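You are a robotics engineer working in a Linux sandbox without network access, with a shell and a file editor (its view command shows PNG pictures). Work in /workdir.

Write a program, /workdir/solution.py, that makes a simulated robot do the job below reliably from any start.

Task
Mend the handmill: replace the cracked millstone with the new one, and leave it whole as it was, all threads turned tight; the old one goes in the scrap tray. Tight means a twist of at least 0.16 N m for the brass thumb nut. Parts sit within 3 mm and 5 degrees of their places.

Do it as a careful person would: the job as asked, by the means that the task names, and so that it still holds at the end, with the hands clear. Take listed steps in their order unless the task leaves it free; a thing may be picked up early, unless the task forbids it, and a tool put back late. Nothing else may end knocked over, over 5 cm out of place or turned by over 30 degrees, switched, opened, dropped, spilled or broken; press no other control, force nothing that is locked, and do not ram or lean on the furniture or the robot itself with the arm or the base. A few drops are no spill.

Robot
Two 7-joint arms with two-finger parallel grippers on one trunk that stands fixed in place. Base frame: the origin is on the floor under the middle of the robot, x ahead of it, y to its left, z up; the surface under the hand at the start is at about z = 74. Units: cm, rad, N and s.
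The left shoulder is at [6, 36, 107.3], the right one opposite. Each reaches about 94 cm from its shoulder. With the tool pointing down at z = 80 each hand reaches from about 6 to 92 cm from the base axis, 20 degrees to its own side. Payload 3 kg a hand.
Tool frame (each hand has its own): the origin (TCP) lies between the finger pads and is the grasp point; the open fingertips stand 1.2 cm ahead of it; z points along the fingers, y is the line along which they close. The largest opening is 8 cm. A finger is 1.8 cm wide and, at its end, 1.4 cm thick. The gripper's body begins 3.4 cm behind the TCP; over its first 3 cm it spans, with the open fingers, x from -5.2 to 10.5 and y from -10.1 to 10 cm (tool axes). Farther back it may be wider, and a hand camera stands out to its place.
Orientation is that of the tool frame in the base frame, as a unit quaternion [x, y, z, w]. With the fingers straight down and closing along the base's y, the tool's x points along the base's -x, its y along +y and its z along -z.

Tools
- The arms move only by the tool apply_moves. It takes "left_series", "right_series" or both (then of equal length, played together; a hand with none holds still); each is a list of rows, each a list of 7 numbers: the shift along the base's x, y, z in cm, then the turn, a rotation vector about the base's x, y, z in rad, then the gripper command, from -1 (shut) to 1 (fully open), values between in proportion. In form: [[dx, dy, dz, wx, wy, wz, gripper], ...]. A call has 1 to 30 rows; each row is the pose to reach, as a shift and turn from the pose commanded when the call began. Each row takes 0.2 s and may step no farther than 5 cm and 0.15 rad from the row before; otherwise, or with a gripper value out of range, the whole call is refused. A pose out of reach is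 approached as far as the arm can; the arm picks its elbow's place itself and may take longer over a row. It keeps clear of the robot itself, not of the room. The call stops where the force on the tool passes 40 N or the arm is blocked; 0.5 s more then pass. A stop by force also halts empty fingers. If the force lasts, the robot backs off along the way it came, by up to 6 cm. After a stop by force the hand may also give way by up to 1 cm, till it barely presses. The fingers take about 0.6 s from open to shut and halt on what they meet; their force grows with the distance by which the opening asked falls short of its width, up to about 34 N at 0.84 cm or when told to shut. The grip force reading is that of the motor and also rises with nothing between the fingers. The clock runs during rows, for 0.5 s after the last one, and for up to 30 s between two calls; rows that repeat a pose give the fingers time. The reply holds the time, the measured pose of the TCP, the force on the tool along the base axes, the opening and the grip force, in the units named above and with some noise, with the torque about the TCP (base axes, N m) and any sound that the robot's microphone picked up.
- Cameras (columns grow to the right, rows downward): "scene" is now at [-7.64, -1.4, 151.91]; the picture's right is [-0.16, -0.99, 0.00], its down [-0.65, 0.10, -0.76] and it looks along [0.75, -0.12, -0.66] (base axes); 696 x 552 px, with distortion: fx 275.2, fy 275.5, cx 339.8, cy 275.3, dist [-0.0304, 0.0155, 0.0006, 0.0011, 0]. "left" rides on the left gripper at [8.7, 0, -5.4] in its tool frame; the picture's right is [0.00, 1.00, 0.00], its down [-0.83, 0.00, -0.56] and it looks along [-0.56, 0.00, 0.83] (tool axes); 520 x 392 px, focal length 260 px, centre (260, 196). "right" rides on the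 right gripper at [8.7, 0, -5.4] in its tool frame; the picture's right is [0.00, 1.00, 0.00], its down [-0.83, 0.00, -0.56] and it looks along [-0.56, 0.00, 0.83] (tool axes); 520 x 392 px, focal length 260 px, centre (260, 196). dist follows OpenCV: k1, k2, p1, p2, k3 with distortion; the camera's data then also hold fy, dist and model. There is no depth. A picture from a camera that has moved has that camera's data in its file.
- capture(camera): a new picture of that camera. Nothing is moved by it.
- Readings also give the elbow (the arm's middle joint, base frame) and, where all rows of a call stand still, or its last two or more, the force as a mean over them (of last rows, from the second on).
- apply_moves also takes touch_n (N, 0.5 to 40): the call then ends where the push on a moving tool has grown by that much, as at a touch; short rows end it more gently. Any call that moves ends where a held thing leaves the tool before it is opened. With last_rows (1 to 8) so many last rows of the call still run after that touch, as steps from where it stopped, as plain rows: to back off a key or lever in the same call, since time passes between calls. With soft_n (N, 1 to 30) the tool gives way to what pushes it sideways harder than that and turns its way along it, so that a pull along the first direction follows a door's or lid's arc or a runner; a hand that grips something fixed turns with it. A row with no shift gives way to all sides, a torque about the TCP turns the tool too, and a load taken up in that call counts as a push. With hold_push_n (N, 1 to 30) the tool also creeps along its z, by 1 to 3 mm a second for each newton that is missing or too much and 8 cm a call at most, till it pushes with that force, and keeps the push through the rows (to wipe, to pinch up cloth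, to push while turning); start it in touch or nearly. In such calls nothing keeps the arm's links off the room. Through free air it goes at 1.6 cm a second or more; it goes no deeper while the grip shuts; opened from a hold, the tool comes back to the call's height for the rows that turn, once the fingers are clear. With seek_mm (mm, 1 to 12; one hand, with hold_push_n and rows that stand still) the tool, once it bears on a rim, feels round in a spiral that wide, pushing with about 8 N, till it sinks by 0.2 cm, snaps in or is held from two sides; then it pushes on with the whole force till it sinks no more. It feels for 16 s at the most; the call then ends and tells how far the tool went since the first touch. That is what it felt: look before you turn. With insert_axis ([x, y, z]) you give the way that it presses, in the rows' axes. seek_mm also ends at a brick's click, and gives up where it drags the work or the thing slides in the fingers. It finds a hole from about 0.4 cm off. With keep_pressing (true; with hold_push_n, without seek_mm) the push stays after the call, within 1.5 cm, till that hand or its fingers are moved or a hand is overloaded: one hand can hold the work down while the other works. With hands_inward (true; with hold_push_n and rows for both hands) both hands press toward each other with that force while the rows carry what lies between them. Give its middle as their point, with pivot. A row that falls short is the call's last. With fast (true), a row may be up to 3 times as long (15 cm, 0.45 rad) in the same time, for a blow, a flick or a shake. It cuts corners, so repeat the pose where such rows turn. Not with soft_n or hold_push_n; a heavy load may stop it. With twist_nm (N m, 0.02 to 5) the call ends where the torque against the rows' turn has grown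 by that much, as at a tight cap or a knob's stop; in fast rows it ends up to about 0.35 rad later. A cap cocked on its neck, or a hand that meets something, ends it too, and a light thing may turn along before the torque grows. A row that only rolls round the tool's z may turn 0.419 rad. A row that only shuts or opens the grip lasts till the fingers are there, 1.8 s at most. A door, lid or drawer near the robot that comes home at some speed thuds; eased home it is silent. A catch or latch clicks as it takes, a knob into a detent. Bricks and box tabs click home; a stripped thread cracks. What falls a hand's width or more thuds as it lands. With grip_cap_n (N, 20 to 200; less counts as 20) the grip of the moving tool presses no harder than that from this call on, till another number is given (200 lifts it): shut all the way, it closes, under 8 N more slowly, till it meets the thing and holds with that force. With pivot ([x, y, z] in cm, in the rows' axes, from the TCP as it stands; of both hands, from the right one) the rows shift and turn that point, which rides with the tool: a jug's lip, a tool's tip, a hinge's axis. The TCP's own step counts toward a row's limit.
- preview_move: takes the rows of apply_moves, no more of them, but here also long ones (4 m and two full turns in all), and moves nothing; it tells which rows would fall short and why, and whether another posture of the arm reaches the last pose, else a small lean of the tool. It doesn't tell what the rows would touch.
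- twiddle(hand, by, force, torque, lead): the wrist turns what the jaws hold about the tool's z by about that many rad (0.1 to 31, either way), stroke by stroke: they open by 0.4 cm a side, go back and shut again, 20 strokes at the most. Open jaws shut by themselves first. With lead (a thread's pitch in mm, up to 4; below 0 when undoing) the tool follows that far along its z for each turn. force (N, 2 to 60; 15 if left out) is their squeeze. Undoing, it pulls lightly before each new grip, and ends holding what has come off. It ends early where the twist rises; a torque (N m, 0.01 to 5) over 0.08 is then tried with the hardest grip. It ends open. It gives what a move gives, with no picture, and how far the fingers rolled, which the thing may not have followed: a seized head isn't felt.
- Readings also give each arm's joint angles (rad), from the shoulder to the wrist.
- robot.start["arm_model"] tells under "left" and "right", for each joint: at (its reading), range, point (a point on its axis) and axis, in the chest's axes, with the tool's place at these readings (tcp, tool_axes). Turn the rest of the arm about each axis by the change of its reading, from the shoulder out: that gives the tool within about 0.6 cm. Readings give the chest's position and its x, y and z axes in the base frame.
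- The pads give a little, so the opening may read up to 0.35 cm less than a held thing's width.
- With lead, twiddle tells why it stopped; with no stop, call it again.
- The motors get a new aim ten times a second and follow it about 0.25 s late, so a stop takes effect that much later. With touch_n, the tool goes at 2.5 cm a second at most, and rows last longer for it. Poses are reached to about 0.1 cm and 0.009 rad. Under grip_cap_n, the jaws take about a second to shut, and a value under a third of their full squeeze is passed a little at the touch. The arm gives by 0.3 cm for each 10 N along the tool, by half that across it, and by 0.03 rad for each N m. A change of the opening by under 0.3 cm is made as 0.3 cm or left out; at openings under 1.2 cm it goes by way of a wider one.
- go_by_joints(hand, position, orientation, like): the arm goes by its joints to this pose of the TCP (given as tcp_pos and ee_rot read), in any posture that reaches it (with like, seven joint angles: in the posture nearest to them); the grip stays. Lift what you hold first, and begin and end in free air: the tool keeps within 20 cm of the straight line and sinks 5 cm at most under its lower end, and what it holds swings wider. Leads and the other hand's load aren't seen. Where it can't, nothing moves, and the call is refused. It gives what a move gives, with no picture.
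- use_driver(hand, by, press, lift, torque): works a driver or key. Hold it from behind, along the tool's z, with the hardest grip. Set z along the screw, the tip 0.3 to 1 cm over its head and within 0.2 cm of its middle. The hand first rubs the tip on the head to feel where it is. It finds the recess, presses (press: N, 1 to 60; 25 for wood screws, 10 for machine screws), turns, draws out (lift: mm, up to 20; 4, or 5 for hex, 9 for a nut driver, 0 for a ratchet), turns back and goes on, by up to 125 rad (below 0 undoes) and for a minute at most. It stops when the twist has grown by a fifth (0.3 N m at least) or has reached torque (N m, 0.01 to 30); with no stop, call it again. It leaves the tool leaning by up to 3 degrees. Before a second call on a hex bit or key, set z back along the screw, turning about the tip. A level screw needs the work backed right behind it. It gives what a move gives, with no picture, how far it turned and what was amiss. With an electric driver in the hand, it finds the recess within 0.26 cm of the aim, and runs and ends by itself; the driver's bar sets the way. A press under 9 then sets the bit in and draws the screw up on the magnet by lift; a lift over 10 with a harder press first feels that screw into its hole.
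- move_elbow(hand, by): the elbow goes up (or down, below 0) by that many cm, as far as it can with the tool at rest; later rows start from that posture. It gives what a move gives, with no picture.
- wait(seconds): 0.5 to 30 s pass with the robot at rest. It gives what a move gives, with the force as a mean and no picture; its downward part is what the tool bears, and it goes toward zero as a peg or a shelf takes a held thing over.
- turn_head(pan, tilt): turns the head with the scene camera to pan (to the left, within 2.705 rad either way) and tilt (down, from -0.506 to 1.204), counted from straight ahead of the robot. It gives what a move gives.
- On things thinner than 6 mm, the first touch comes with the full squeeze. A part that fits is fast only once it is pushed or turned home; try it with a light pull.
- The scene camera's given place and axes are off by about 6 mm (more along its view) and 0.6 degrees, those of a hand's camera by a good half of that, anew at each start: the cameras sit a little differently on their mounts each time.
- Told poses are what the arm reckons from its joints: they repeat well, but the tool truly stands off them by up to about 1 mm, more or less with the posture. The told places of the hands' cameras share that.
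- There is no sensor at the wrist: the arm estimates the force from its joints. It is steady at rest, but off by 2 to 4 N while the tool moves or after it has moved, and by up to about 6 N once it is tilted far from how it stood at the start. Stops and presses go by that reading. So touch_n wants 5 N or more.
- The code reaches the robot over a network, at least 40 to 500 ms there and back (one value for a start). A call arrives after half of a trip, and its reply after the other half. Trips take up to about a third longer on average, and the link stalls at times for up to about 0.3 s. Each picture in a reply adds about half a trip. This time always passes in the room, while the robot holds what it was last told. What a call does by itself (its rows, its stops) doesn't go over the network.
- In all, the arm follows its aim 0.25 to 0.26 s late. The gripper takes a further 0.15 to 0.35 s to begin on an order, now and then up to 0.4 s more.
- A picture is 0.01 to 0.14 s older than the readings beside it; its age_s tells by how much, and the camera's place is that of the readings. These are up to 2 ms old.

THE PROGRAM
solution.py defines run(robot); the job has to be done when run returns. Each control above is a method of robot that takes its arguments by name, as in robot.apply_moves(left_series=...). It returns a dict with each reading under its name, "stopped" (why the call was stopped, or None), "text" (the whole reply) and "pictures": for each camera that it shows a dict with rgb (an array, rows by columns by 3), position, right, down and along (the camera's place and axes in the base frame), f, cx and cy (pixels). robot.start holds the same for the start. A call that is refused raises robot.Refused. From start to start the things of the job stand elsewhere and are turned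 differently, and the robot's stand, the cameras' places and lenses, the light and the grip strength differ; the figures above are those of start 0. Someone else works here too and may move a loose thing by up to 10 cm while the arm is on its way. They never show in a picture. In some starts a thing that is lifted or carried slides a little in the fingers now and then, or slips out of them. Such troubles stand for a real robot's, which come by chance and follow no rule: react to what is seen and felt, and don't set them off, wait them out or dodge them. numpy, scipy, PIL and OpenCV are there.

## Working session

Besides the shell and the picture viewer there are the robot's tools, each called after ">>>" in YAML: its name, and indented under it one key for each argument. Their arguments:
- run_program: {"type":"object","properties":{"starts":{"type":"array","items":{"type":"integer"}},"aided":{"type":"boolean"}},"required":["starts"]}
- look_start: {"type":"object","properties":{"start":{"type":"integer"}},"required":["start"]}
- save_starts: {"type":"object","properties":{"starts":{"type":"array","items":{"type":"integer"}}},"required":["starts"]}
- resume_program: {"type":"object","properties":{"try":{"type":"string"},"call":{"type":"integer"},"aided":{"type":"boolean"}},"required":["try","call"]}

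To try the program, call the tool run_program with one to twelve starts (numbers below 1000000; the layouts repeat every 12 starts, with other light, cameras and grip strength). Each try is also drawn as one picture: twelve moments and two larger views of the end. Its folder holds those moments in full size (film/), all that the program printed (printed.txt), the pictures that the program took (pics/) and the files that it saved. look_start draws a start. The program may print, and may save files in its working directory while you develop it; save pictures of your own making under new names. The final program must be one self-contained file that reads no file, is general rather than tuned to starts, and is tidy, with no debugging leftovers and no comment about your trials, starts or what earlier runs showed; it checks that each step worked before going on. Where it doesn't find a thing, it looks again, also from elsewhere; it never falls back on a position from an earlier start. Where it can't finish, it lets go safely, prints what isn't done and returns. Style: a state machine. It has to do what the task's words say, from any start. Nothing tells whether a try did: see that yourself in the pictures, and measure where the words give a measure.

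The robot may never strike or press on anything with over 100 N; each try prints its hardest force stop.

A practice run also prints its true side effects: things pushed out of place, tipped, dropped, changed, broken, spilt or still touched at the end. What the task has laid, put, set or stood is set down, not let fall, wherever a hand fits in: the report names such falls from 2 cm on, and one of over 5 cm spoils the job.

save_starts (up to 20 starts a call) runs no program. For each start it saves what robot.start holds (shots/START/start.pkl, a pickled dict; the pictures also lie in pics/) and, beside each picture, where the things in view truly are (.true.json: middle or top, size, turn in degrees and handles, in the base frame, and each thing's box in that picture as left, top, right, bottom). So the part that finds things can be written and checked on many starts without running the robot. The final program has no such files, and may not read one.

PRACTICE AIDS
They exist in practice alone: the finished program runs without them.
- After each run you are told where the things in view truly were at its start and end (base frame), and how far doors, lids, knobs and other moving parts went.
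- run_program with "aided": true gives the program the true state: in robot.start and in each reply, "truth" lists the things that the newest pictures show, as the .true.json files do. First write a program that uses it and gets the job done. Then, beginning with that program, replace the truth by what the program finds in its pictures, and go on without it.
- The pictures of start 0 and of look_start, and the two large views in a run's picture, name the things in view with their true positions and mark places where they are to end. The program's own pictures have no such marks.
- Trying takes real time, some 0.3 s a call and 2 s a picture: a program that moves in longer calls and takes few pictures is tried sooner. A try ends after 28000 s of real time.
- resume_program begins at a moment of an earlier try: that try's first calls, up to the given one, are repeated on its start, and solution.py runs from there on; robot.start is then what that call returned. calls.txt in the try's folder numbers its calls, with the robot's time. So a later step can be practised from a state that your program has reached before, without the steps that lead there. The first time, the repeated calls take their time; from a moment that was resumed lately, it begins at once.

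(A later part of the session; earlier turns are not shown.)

View /tmp/m0.png

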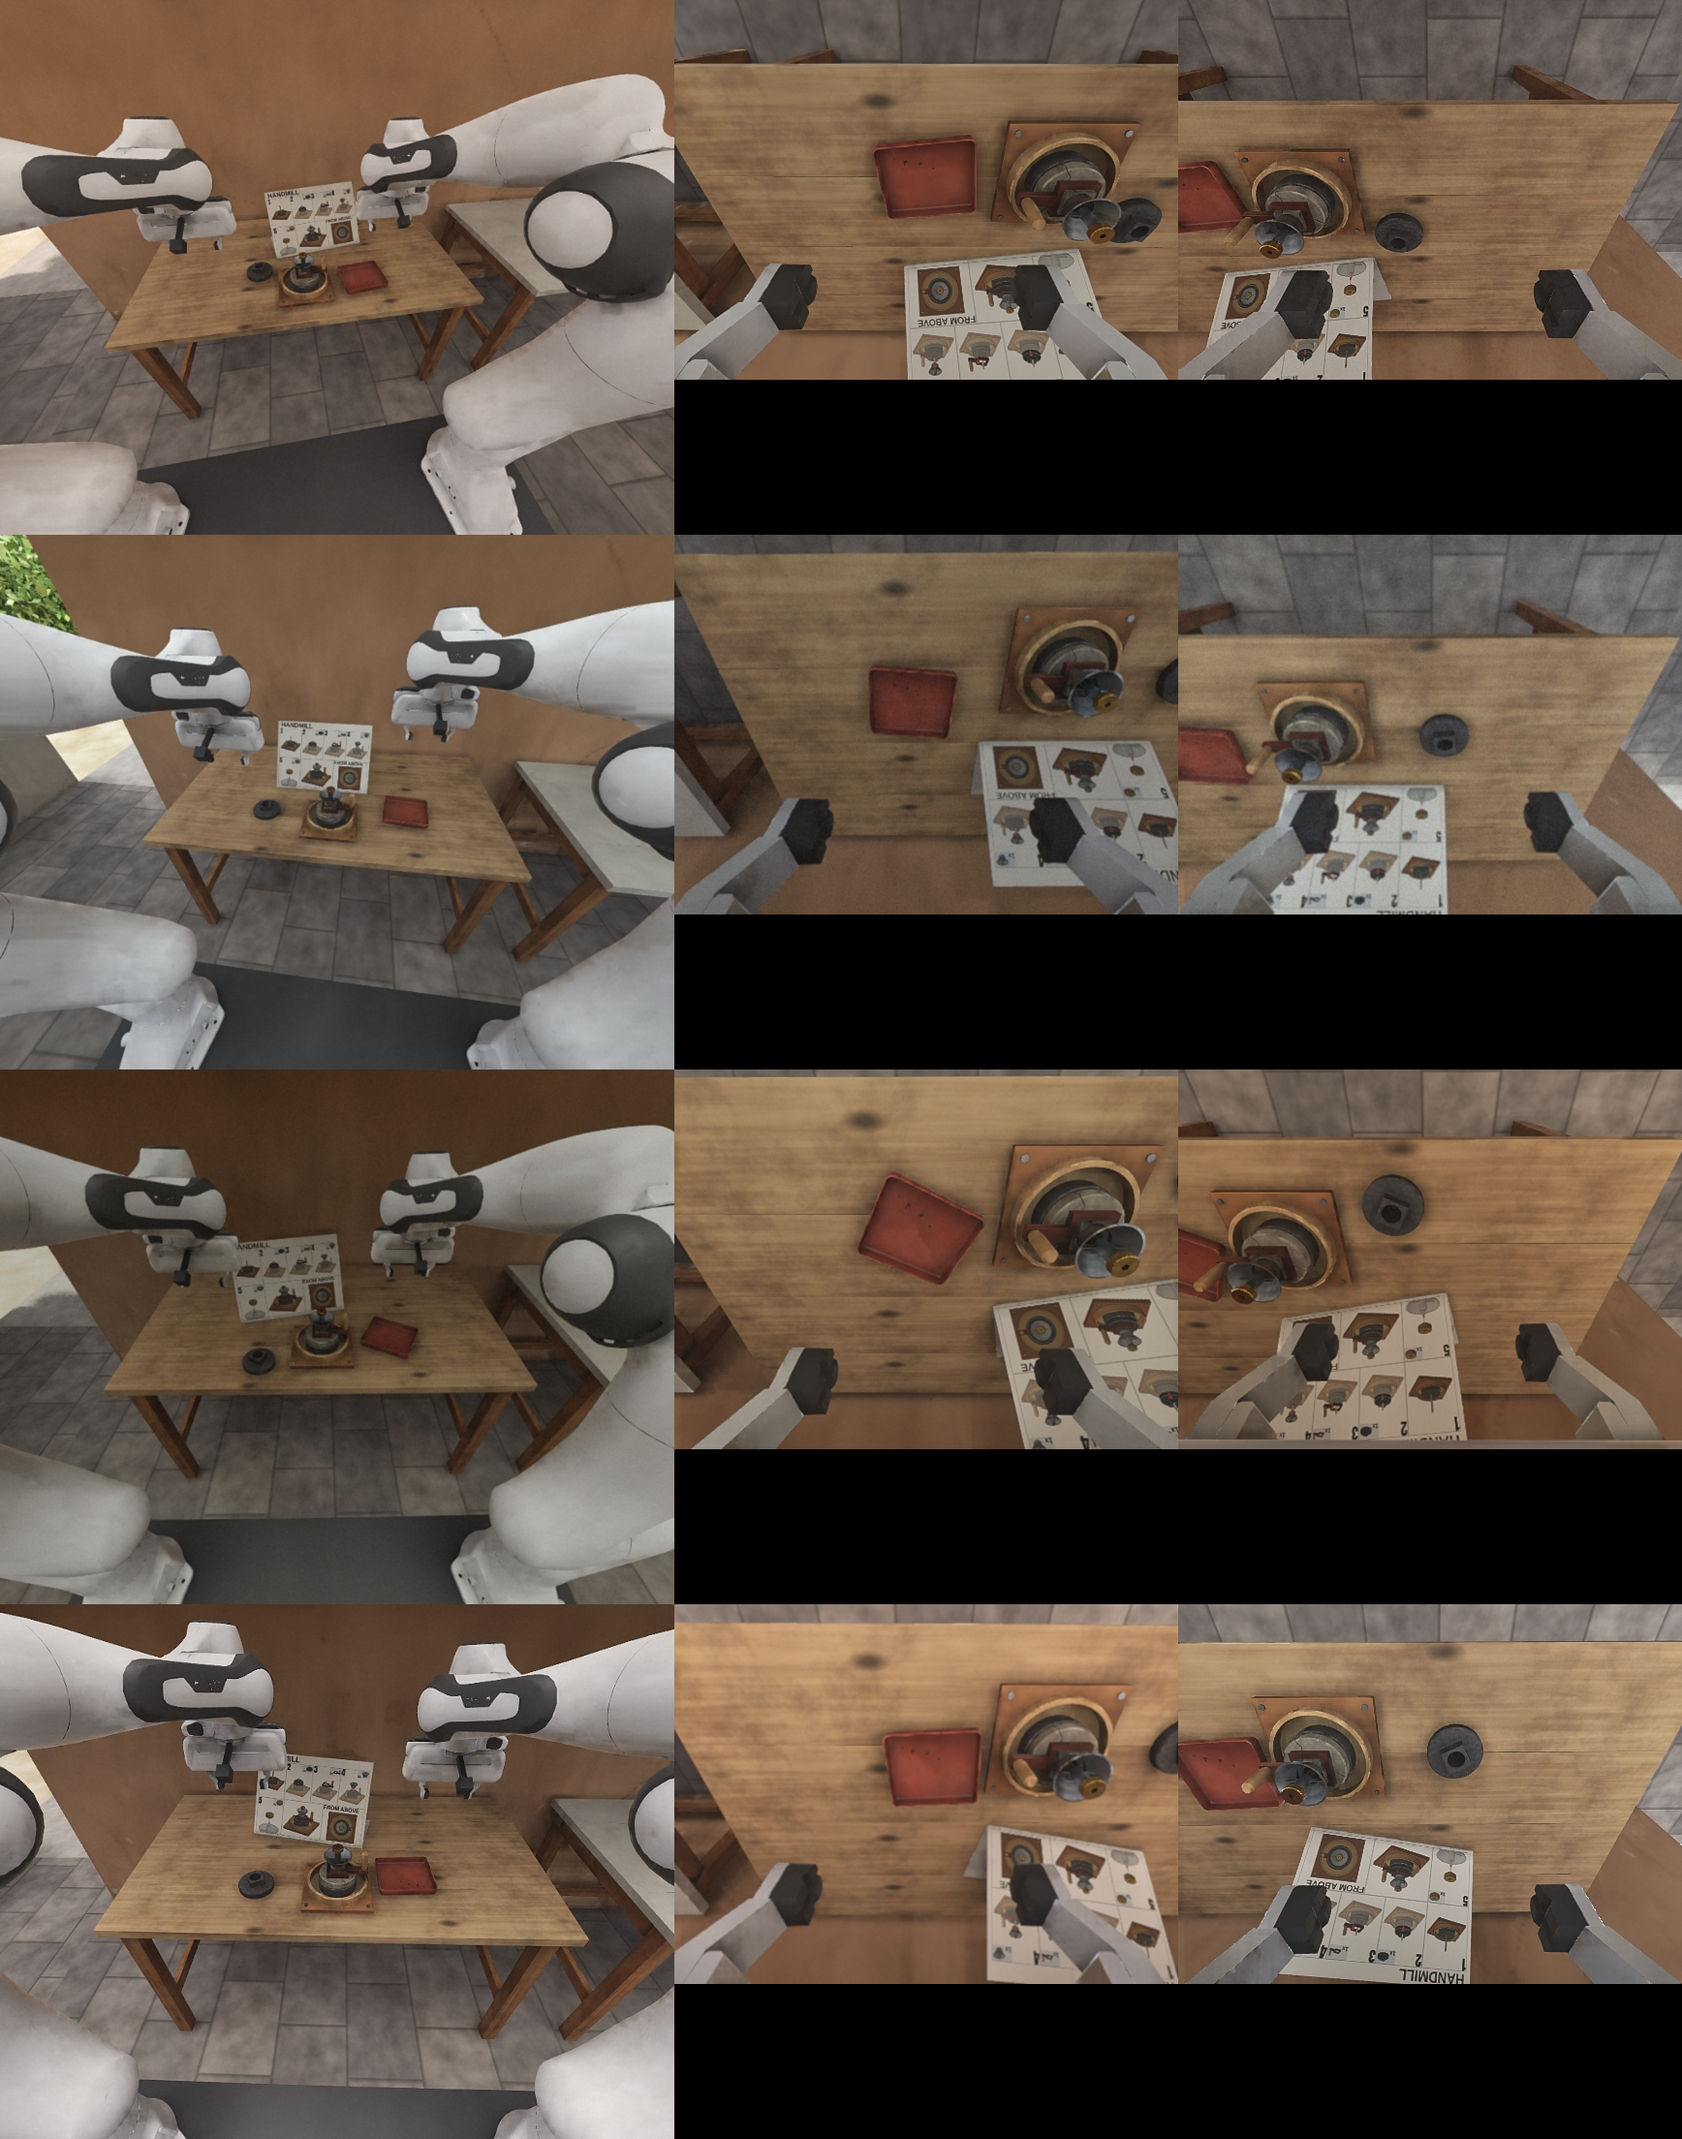

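View /tmp/m1.png

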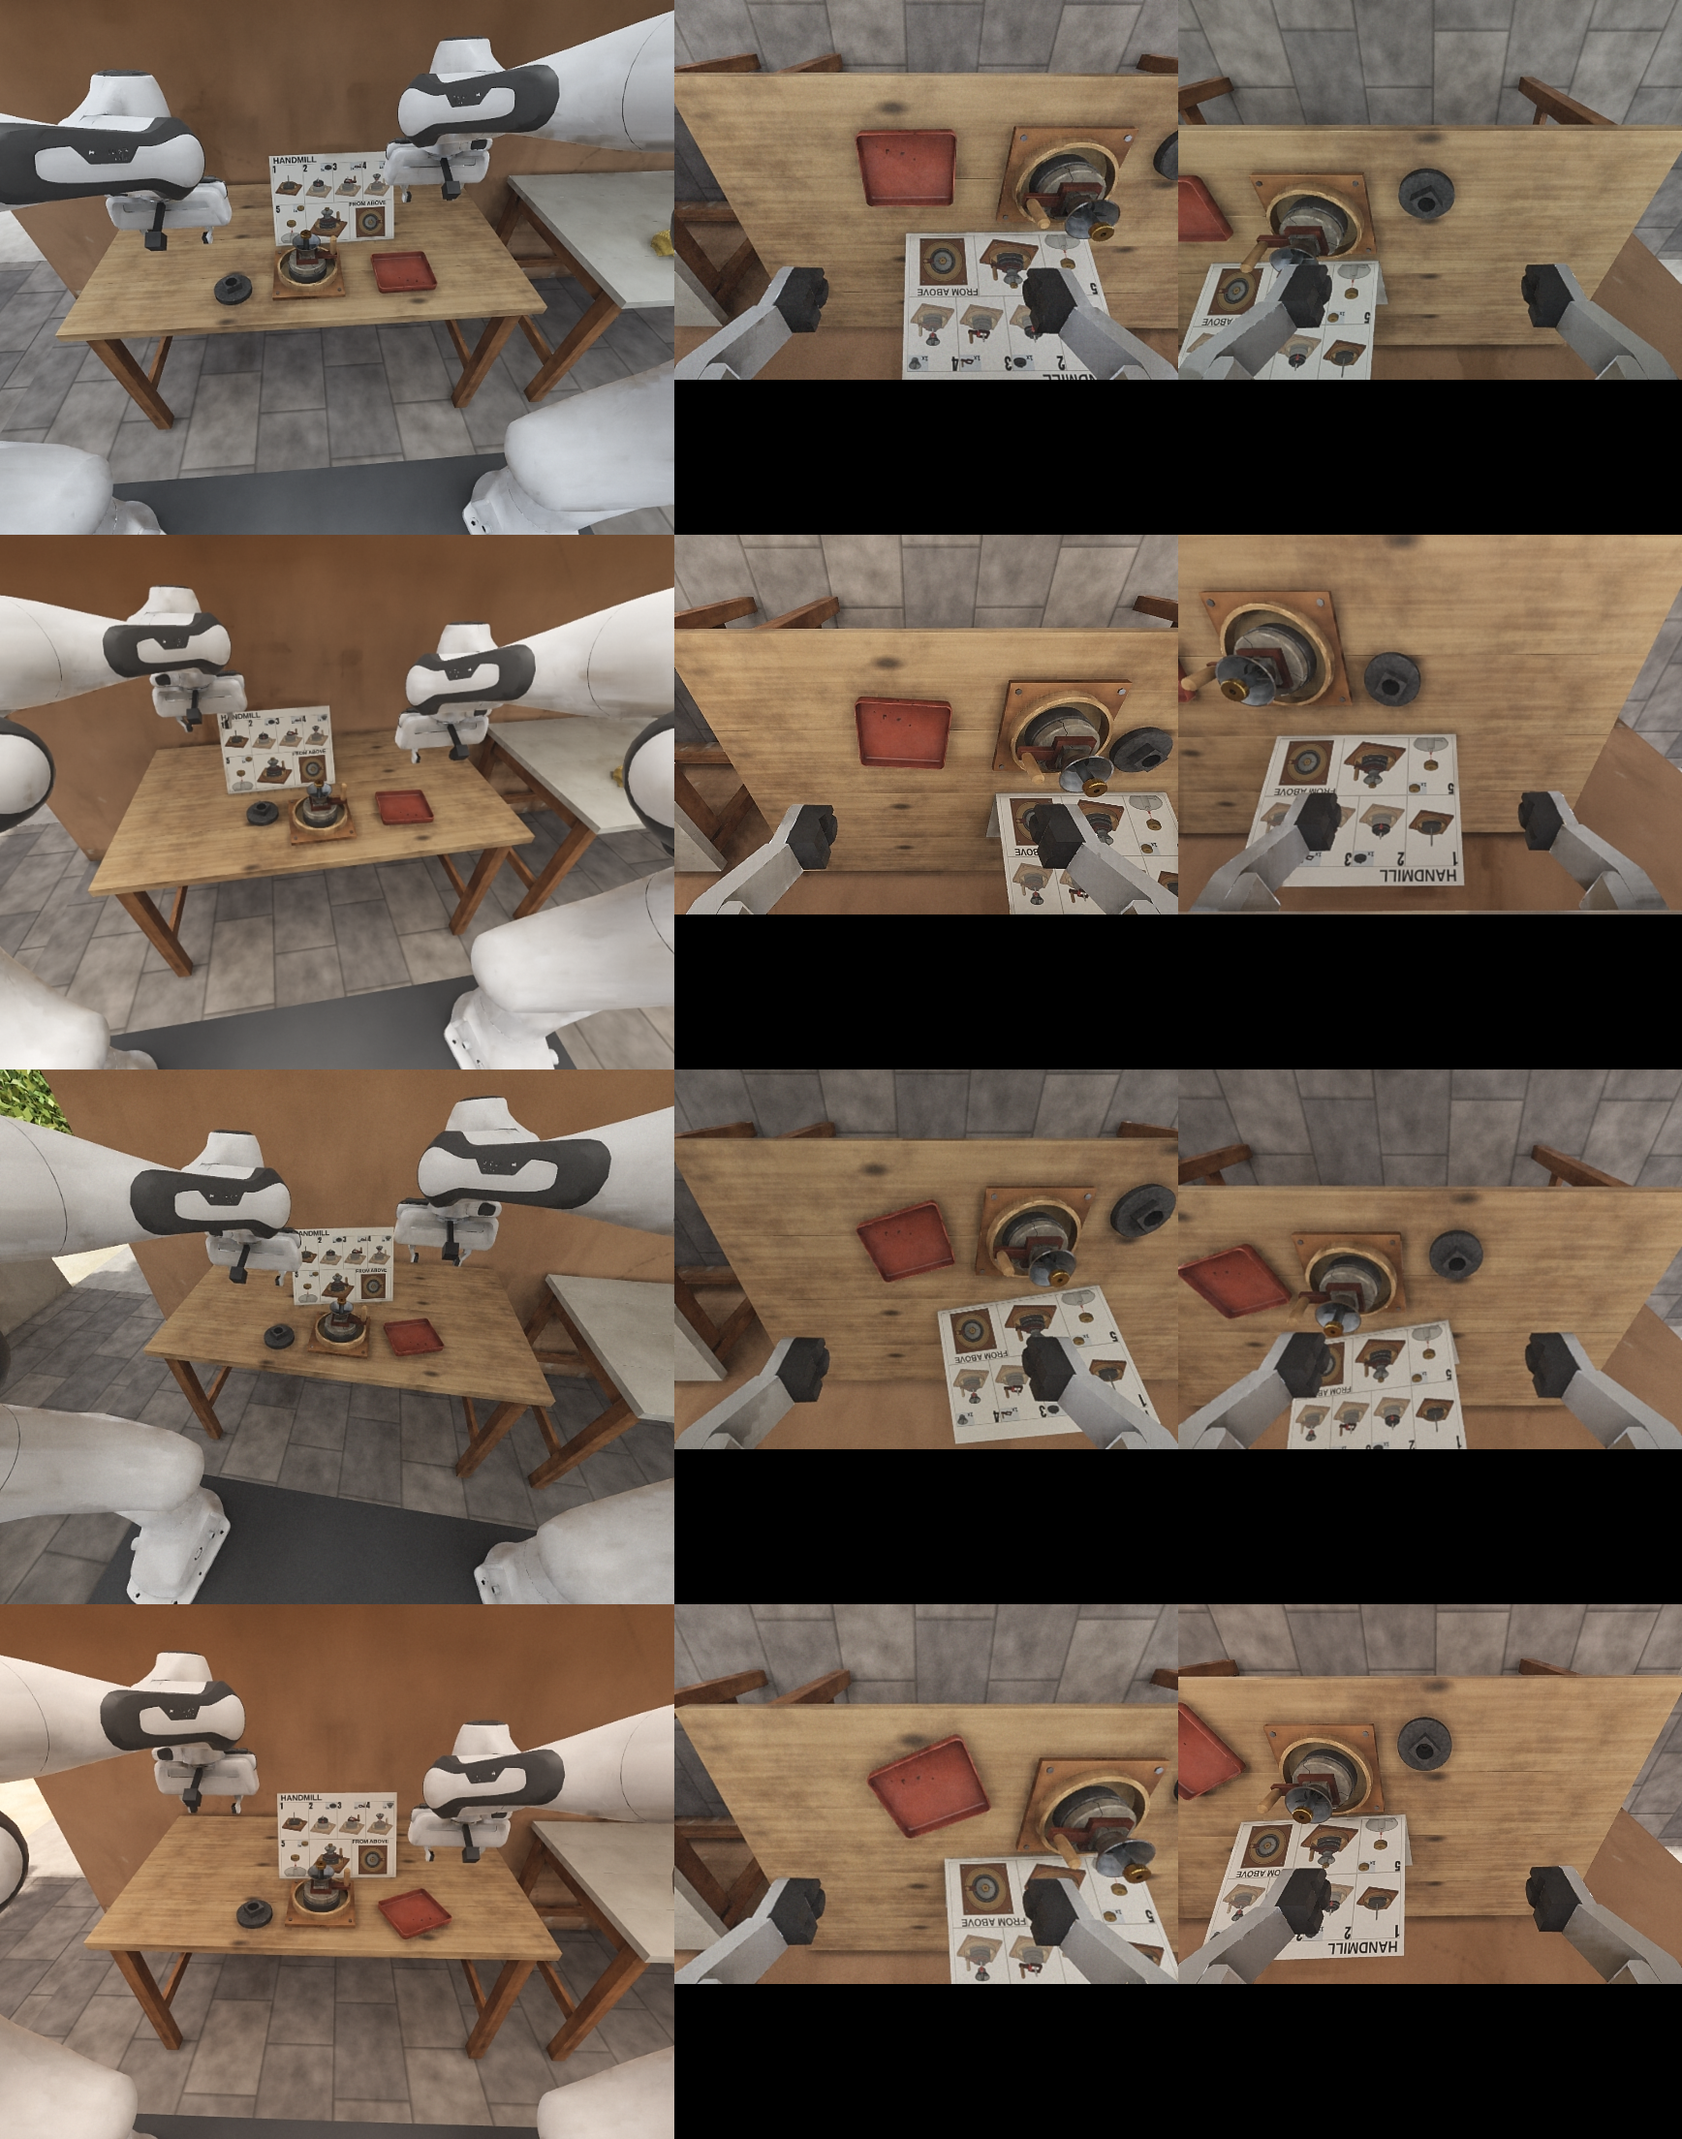

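View /tmp/m2.png

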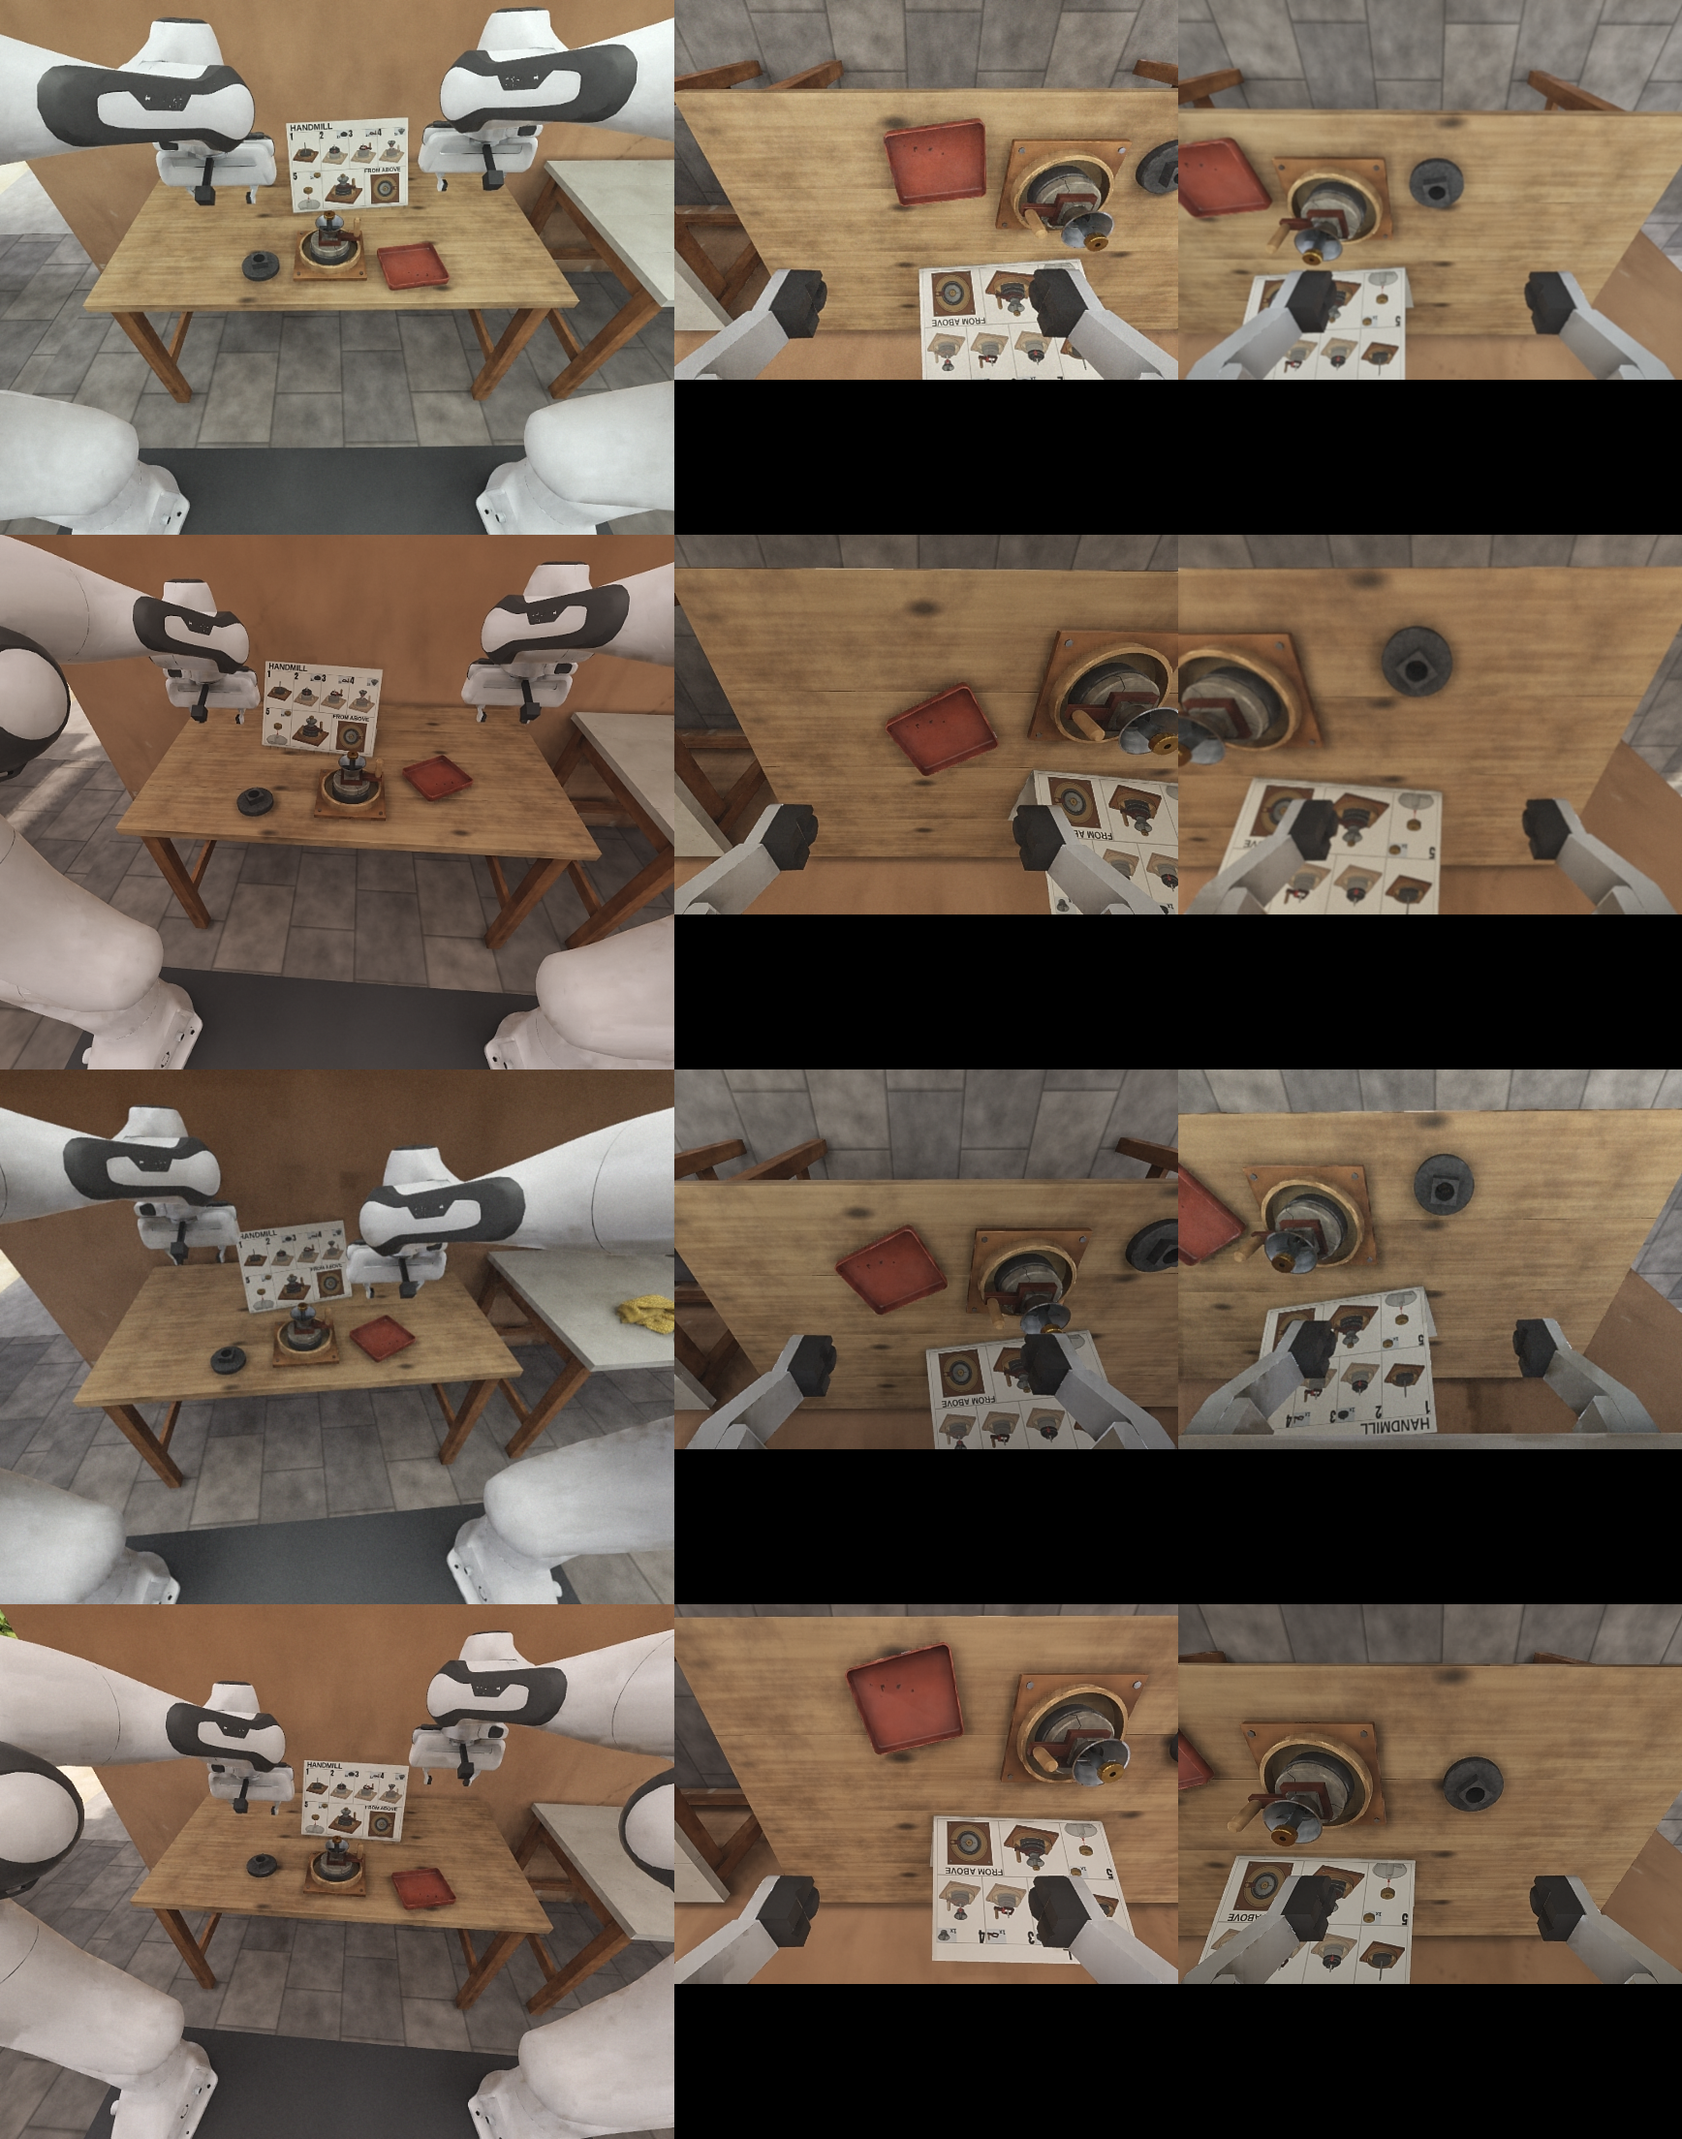

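```bash
mkdir -p /workdir/dev && cd /workdir && cat > dev/lib0.py <<'EOF'
import numpy as np, cv2, pickle
from scipy.spatial.transform import Rotation as Rot
DOWN = Rot.from_quat([0,1,0,0])
def down(yaw=0., pitch=0.):
    return Rot.from_rotvec([0,0,yaw])*Rot.from_rotvec([0,pitch,0])*DOWN
class Bot:
    def __init__(s, robot):
        s.r=robot; s.last=dict(robot.start); s.g={'left':1.,'right':1.}; s.n=0
    def call(s, name, **k):
        o=getattr(s.r,name)(**k)
        s.last.update(o); return o
    def pos(s,h): return np.array(s.last[h+'_tcp_pos'])
    def rot(s,h): return Rot.from_quat(s.last[h+'_ee_rot'])
    def go(s,h,p=None,R=None,g=None,step=4.,**k):
        if g is not None: s.g[h]=g
        p0=s.pos(h);R0=s.rot(h)
        p=p0 if p is None else np.array(p,float); R=R0 if R is None else R
        d=p-p0; w=(R*R0.inv()).as_rotvec()
        n=int(max(1,np.ceil(np.linalg.norm(d)/step),np.ceil(np.linalg.norm(w)/0.14)))
        done=0
        while done<n:
            m=min(30,n-done)
            rows=[[*(d*(i+1)/n),*(w*(i+1)/n),s.g[h]] for i in range(m)]
            o=s.call('apply_moves',**{h+'_series':[[float(x) for x in r] for r in rows]},**k)
            done+=m
            if o['stopped']: print('STOP',o['stopped']); break
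        return o
    def grip(s,h,g,**k):
        s.g[h]=g
        return s.call('apply_moves',**{h+'_series':[[0,0,0,0,0,0,g]]*3},**k)
    def snap(s,cam,name):
        o=s.call('capture',camera=cam); p=o['pictures'][cam]
        pickle.dump({'pic':p,'truth':o.get('truth'),'read':{k:v for k,v in s.last.items() if k not in('pictures','arm_model')}},open(name+'.pkl','wb'))
        cv2.imwrite(name+'.png',p['rgb'][:,:,::-1]); return p
    def show(s,h,tag=''):
        L=s.last
        print(tag,'t',L['t'],L[h+'_tcp_pos'],'rv',np.round((s.rot(h)*DOWN.inv()).as_rotvec(),3),'F',L[h+'_contact_force'],'T',L[h+'_ft_torque'],'w',L[h+'_grip_width'],L[h+'_gripper_force'],L['stopped'])
def truth(o):
    return {t['name']:t for t in o['truth']}
EOF
cat dev/lib0.py > solution.py; cat >> solution.py <<'EOF'
def run(robot):
    b=Bot(robot); T=truth(robot.start)
    print(robot.start['truth'])
    c=np.array(T['brass thumb nut']['centre']); s=np.array(T['new millstone']['centre'])
    o=b.go('right',c+[-2,0,8],down()); print(o['text']); print(o.keys(), o['pictures'].keys())
    b.snap('right','a0'); print(b.last['text'])
    b.go('right',c+[0,0,4],down()); b.snap('right','a1')
    b.go('right',c+[0,0,10],down())
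    b.go('right',c+[12,0,8],down(0,-0.6)); b.snap('right','card')
    b.go('right',c+[-10,0,8],down(0,-0.6))
    b.go('right',c+[-10,0,-1],down(0,-0.7)); b.snap('right','a2')
    b.go('right',c+[-10,0,10],down(0,0))
    b.go('right',c+[4,0,6],down(0,0.59)); b.snap('right','a3')
    b.go('right',[55,-30,108],down())
    b.go('left',s+[0,0,20],down())
    b.go('left',s+[0,0,7],down()); b.snap('left','s0')
    b.go('left',s+[0,0,20],down())
EOF
```

```text
(no output)
```

>>> run_program:
  starts: [3]
  aided: true

```text
start 3: the program ran to its end; ended at 26 s after 18 calls; force stops 0; side effects: none; picture: runs/002_start3/film.png
truly, at the start (base frame, cm): new millstone middle [73.1, 25.9, 76.2], turned -154.0 degrees; wooden handmill crank middle [73.0, -3.0, 84.9], turned -90.0 degrees; tin handmill hopper middle [73.0, 0.0, 85.8], turned -90.0 degrees; brass thumb nut middle [73.0, 0.0, 89.7], turned -90.0 degrees; cracked millstone middle [73.0, 0.0, 81.2], turned -90.0 degrees; scrap top [78.0, -21.7, 74.4], turned -87.0 degrees; scrap tray middle [78.0, -21.7, 75.3], turned -87.0 degrees
truly, at the end (base frame, cm): new millstone middle [73.1, 25.9, 76.2], turned -154.0 degrees; wooden handmill crank middle [73.0, -3.0, 84.9], turned -90.0 degrees; tin handmill hopper middle [73.0, 0.0, 85.8], turned -90.0 degrees; brass thumb nut middle [73.0, 0.0, 89.7], turned -90.0 degrees; cracked millstone middle [73.0, 0.0, 81.2], turned -90.0 degrees; scrap top [78.0, -21.7, 74.4], turned -87.0 degrees; handmill leaflet middle [107.1, 9.8, 87.3], turned -102.0 degrees; scrap tray middle [78.0, -21.7, 75.3], turned -87.0 degrees
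[{'name': 'new millstone', 'centre': [73.1, 25.9, 76.2], 'size': [11.2, 11.2, 4.4], 'yaw': -154.0, 'tilt': 0, 'foot_top_z': [74.0, 78.4]}, {'name': 'wooden handmill crank', 'centre': [73.0, -3.0, 84.9], 'size': [12.5, 6.6, 7.5], 'yaw': -90.0, 'tilt': 0, 'foot_top_z': [81.2, 88.7]}, {'name': 'tin handmill hopper', 'centre': [73.0, 0.0, 85.8], 'size': [8.4, 8.4, 6.0], 'yaw': -90.0, 'tilt': 0, 'foot_top_z': [82.8, 88.8]}, {'name': 'brass thumb nut', 'centre': [73.0, 0.0, 89.7], 'size': [3.2, 3.2, 1.7], 'yaw': -90.0, 'tilt': 0, 'foot_top_z': [88.9, 90.6]}, {'name': 'cracked millstone', 'centre': [73.0, 0.0, 81.2], 'size': [11.2, 11.2, 4.4], 'yaw': -90.0, 'tilt': 0, 'foot_top_z': [79.0, 83.4]}, {'name': 'scrap', 'top': [78.0, -21.7, 74.4], 'size': [17.4, 15.4], 'yaw': -87.0}, {'name': 'scrap tray', 'centre': [78.0, -21.7, 75.3], 'size': [18.0, 16.0, 2.6], 'yaw': -87.0, 'tilt': 0, 'foot_top_z': [74.0, 76.6]}]
t: 2.2
left_tcp_pos: [60.24, 20.71, 117.18]
left_ee_rot: [0.001, 1.0, 0.0, 0.0]
left_contact_force: [0.7, -1.9, -1.0]
left_ft_torque: [0.07, 0.13, 0.02]
left_grip_width: 8.0
left_gripper_force: 0.0
left_joint angles: [0.192, 0.002, 0.082, 1.806, 0.0, 1.333, 0.274]
left_elbow: [13.99, 33.79, 138.9]
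right_tcp_pos: [70.99, 0.04, 97.67]
right_ee_rot: [0.001, 1.0, -0.001, 0.0]
right_contact_force: [-0.8, -0.1, 1.6]
right_ft_torque: [0.07, -0.01, -0.02]
right_grip_width: 8.0
right_gripper_force: 0.2
right_joint angles: [0.393, 0.724, 0.166, 1.251, -0.12, 1.178, 0.565]
right_elbow: [30.4, -24.4, 125.6]
right joints allow a turn about the tool's z of: [1.571, -4.538]
chest position: [-0.01, -0.03, 107.31]
chest axes: [[1.0, 0.0, 0.0002], [0.0, 1.0, 0.0002], [-0.0002, -0.0002, 1.0]]
head pan, tilt: [0.031, 0.717]
dict_keys(['stopped', 'text', 't', 'left_tcp_pos', 'left_ee_rot', 'left_contact_force', 'left_ft_torque', 'left_grip_width', 'left_gripper_force', 'left_joint angles', 'left_elbow', 'right_tcp_pos', 'right_ee_rot', 'right_contact_force', 'right_ft_torque', 'right_grip_width', 'right_gripper_force', 'right_joint angles', 'right_elbow', "right joints allow a turn about the tool's z of", 'chest position', 'chest axes', 'head pan, tilt', 'truth', 'pictures']) dict_keys([])
taken
```

```bash
cd /workdir && ls runs runs/002_start3 runs/002_start3/* && cat runs/002_start3/calls.txt | cut -c1-200 && cat > dev/mont.py <<'EOF'
import sys
from PIL import Image, ImageDraw
def mont(files,out,cols=2,scale=1.0,crop=None):
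    ims=[Image.open(f).convert('RGB') for f in files]
    if crop: ims=[i.crop(crop) for i in ims]
    w=int(max(i.width for i in ims)*scale);h=int(max(i.height for i in ims)*scale)
    W=Image.new('RGB',(w*cols,h*((len(ims)+cols-1)//cols)))
    for k,i in enumerate(ims):
        i=i.resize((int(i.width*scale),int(i.height*scale)),Image.BICUBIC)
        ImageDraw.Draw(i).text((3,3),'/'.join(files[k].split('/')[-2:]),fill=(255,255,0))
        W.paste(i,(w*(k%cols),h*(k//cols)))
    W.save(out)
if __name__=='__main__':
    mont(sys.argv[3:],'/tmp/m.png',int(sys.argv[1]),float(sys.argv[2]))
EOF
python3 dev/mont.py 2 1.6 $(for n in a0 a1 a2 a3 card s0; do find runs/002_start3 -name $n.png; done)
```

```text
runs/002_start3/a0.pkl
runs/002_start3/a0.png
runs/002_start3/a1.pkl
runs/002_start3/a1.png
runs/002_start3/a2.pkl
runs/002_start3/a2.png
runs/002_start3/a3.pkl
runs/002_start3/a3.png
runs/002_start3/calls.txt
runs/002_start3/card.pkl
runs/002_start3/card.png
runs/002_start3/film.png
runs/002_start3/printed.txt
runs/002_start3/s0.pkl
runs/002_start3/s0.png
runs/002_start3/solution.py

runs:
002_start3

runs/002_start3:
a0.pkl
a0.png
a1.pkl
a1.png
a2.pkl
a2.png
a3.pkl
a3.png
calls.txt
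card.pkl
card.png
film
film.png
pics
printed.txt
s0.pkl
s0.png
solution.py

runs/002_start3/film:
00_0s.png
01_0s.png
02_5s.png
03_5s.png
04_12s.png
05_12s.png
06_20s.png
07_20s.png
08_26s.png
09_26s.png
10_26s.png
11_26s.png

runs/002_start3/pics:
000_left.json
000_left.png
000_right.json
000_right.png
000_scene.json
000_scene.png
002_right.json
002_right.png
004_right.json
004_right.png
008_right.json
008_right.png
012_right.json
012_right.png
015_right.json
015_right.png
020_left.json
020_left.png
1 2.2 s apply_moves
2 2.5 s capture
3 3.8 s apply_moves
4 4.0 s capture
5 5.2 s apply_moves
6 7.1 s apply_moves
7 7.3 s capture
8 10.2 s apply_moves
9 12.2 s apply_moves
10 12.5 s capture
11 14.6 s apply_moves
12 16.5 s apply_moves
13 16.8 s capture
14 20.2 s apply_moves
15 22.3 s apply_moves
16 23.9 s apply_moves
17 24.1 s capture
18 25.8 s apply_moves
```

View /tmp/m.png

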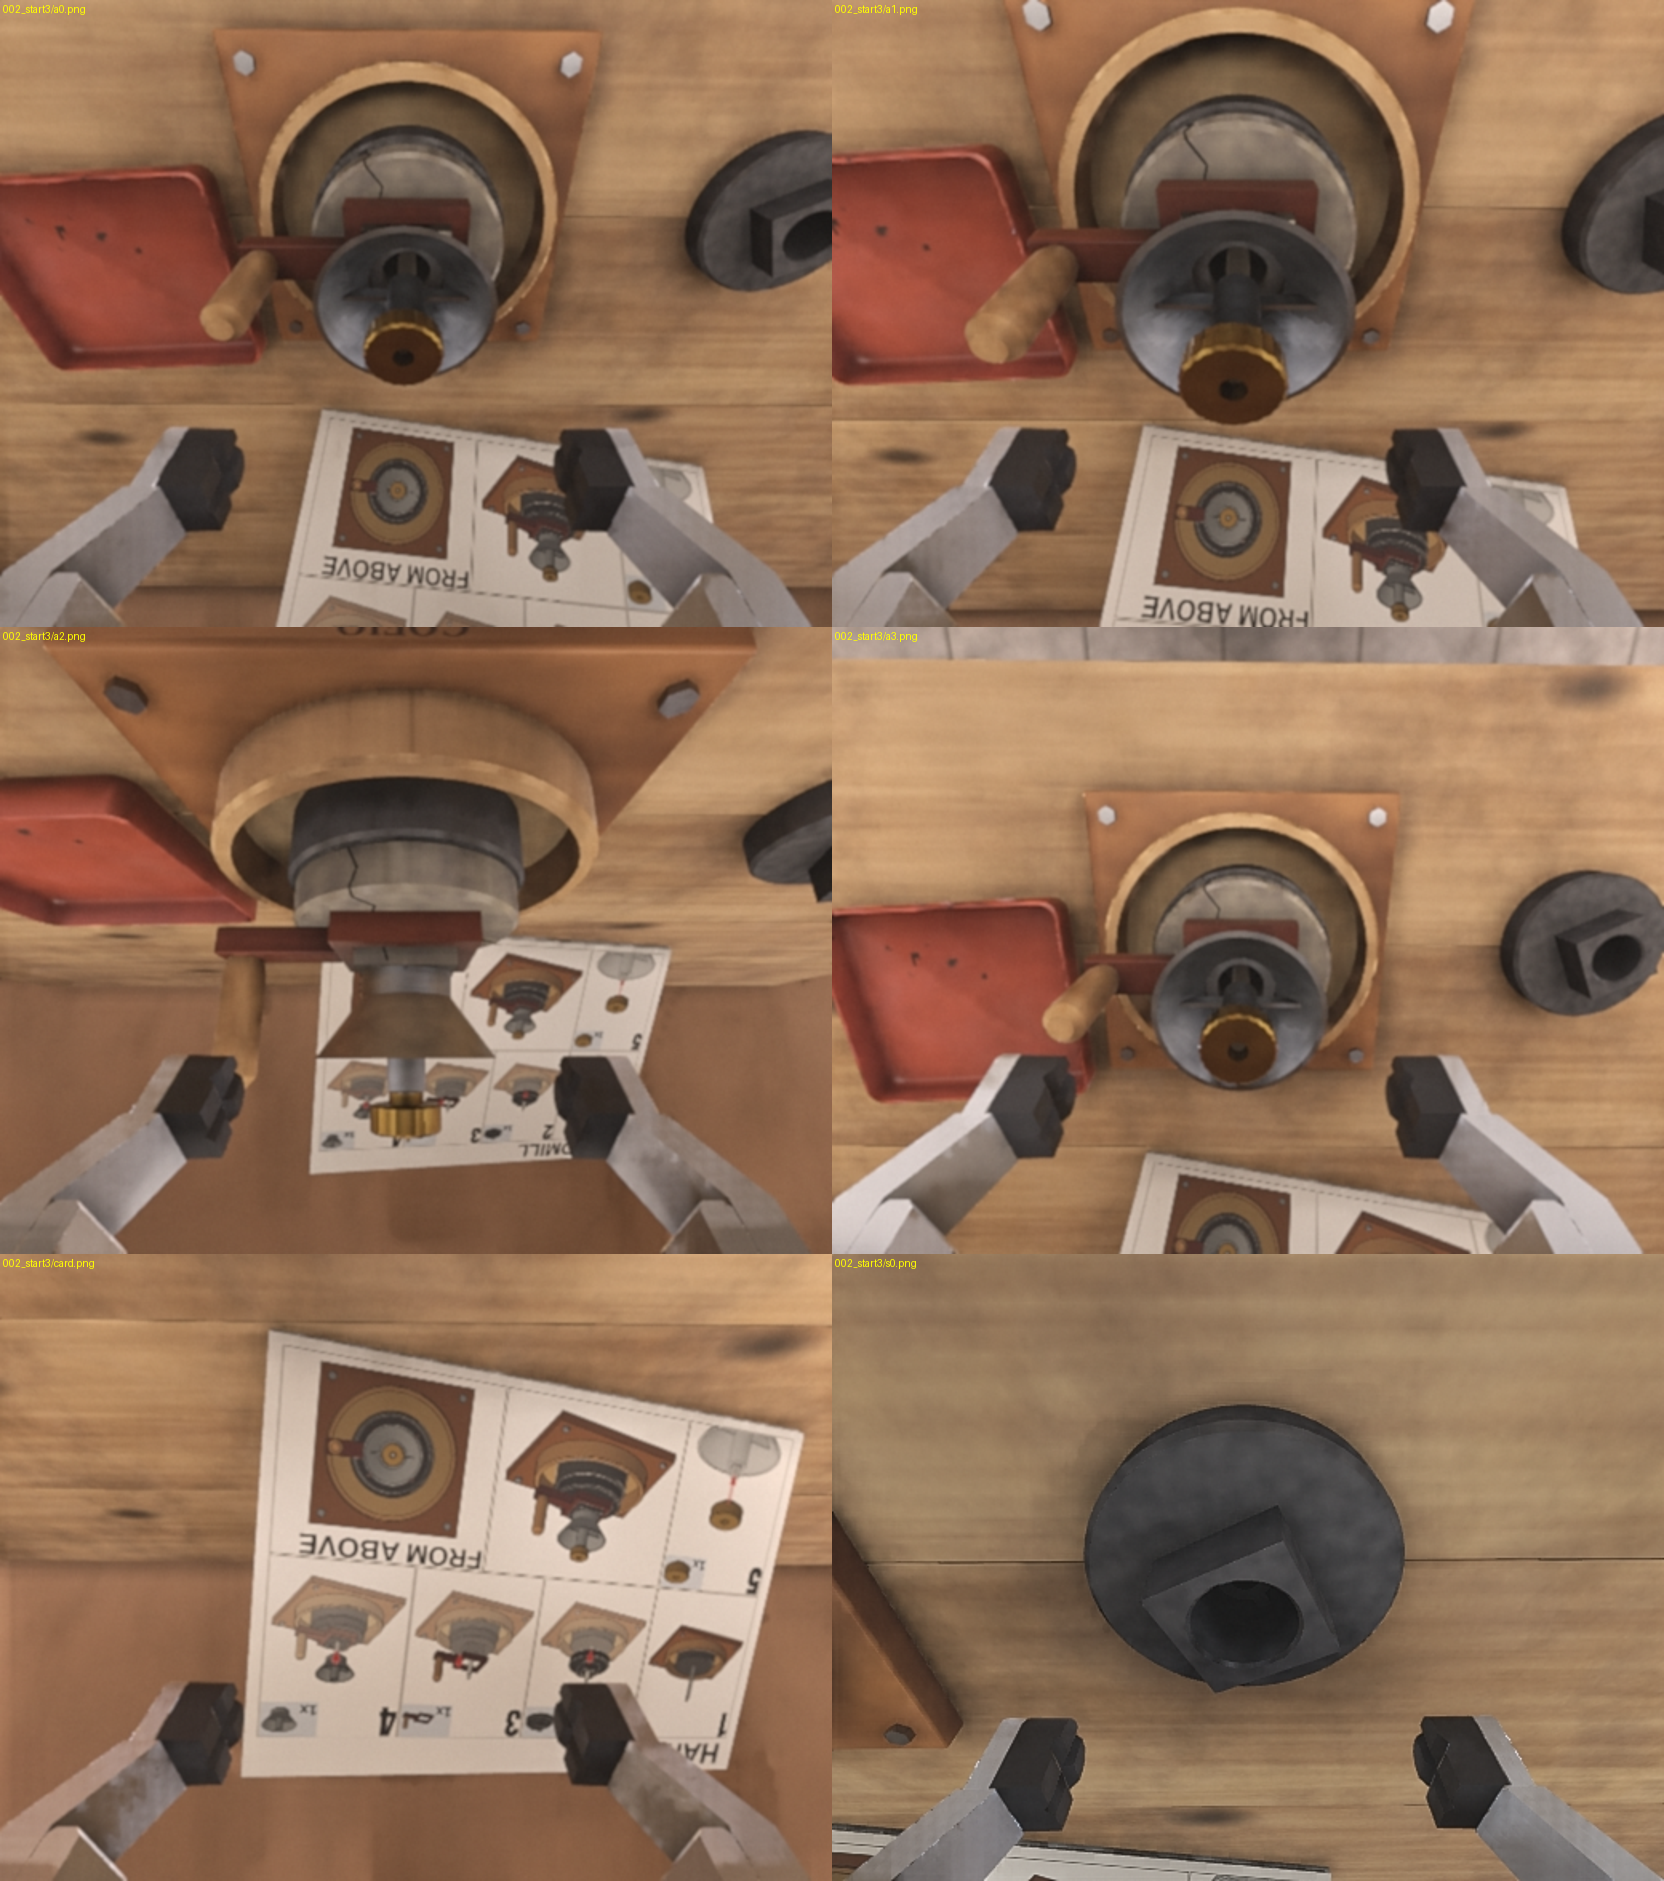

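```bash
cd /workdir && cat > dev/geo.py <<'EOF'
import numpy as np, cv2, pickle
def load(f): return pickle.load(open(f,'rb'))
def proj(p,X):
    d=np.asarray(X,float)-p['position']
    z=d@p['along']; return np.stack([p['cx']+p['f']*(d@p['right'])/z,p['cy']+p['f']*(d@p['down'])/z],-1)
def plane(p,o,u,v,ur,vr,s):
    a=np.arange(ur[0],ur[1],1/s);b=np.arange(vr[1],vr[0],-1/s)
    A,B=np.meshgrid(a,b)
    X=np.array(o)+A[...,None]*np.array(u)+B[...,None]*np.array(v)
    q=(proj(p,X)-0.5).astype(np.float32)
    im=cv2.remap(p['rgb'],q[...,0],q[...,1],cv2.INTER_CUBIC)
    return im
def grid(im,ur,vr,s,gamma=0.7):
    im=(255*(im/255.)**gamma).astype(np.uint8).copy()
    ov=im.copy()
    for a in range(int(np.ceil(ur[0])),int(ur[1])+1):
        x=int(round((a-ur[0])*s)); cv2.line(ov,(x,0),(x,im.shape[0]),(0,255,0),1); cv2.putText(im,str(a),(x+2,12),0,0.4,(255,255,0)); cv2.putText(ov,str(a),(x+2,12),0,0.4,(255,255,0))
    for b in range(int(np.ceil(vr[0])),int(vr[1])+1):
        y=int(round((vr[1]-b)*s)); cv2.line(ov,(0,y),(im.shape[1],y),(0,255,0),1); cv2.putText(im,str(b),(2,y-2),0,0.4,(255,255,0)); cv2.putText(ov,str(b),(2,y-2),0,0.4,(255,255,0))
    return cv2.addWeighted(im,0.75,ov,0.25,0)
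def save(im,f='/tmp/m.png'): cv2.imwrite(f,im[:,:,::-1])
EOF
cd dev && python3 -c "
from geo import *
p=load('../runs/002_start3/a2.pkl')['pic']; print(p['position'],p['along'])
a=grid(plane(p,[73,0,0],[0,1,0],[0,0,1],(-11,7),(77,92),55),(-11,7),(77,92),55)
p=load('../runs/002_start3/s0.pkl')['pic']; print(p['position'])
b=grid(plane(p,[73.1,25.9,78.4],[0,1,0],[-1,0,0],(-5,5),(-7,8),55),(-5,5),(-7,8),55,0.5)
save(np.hstack([a,b]))
"
```

```text
[52.77 -0.11 87.16] [ 0.963   0.005  -0.2695]
[64.36 26.02 88.48]
```

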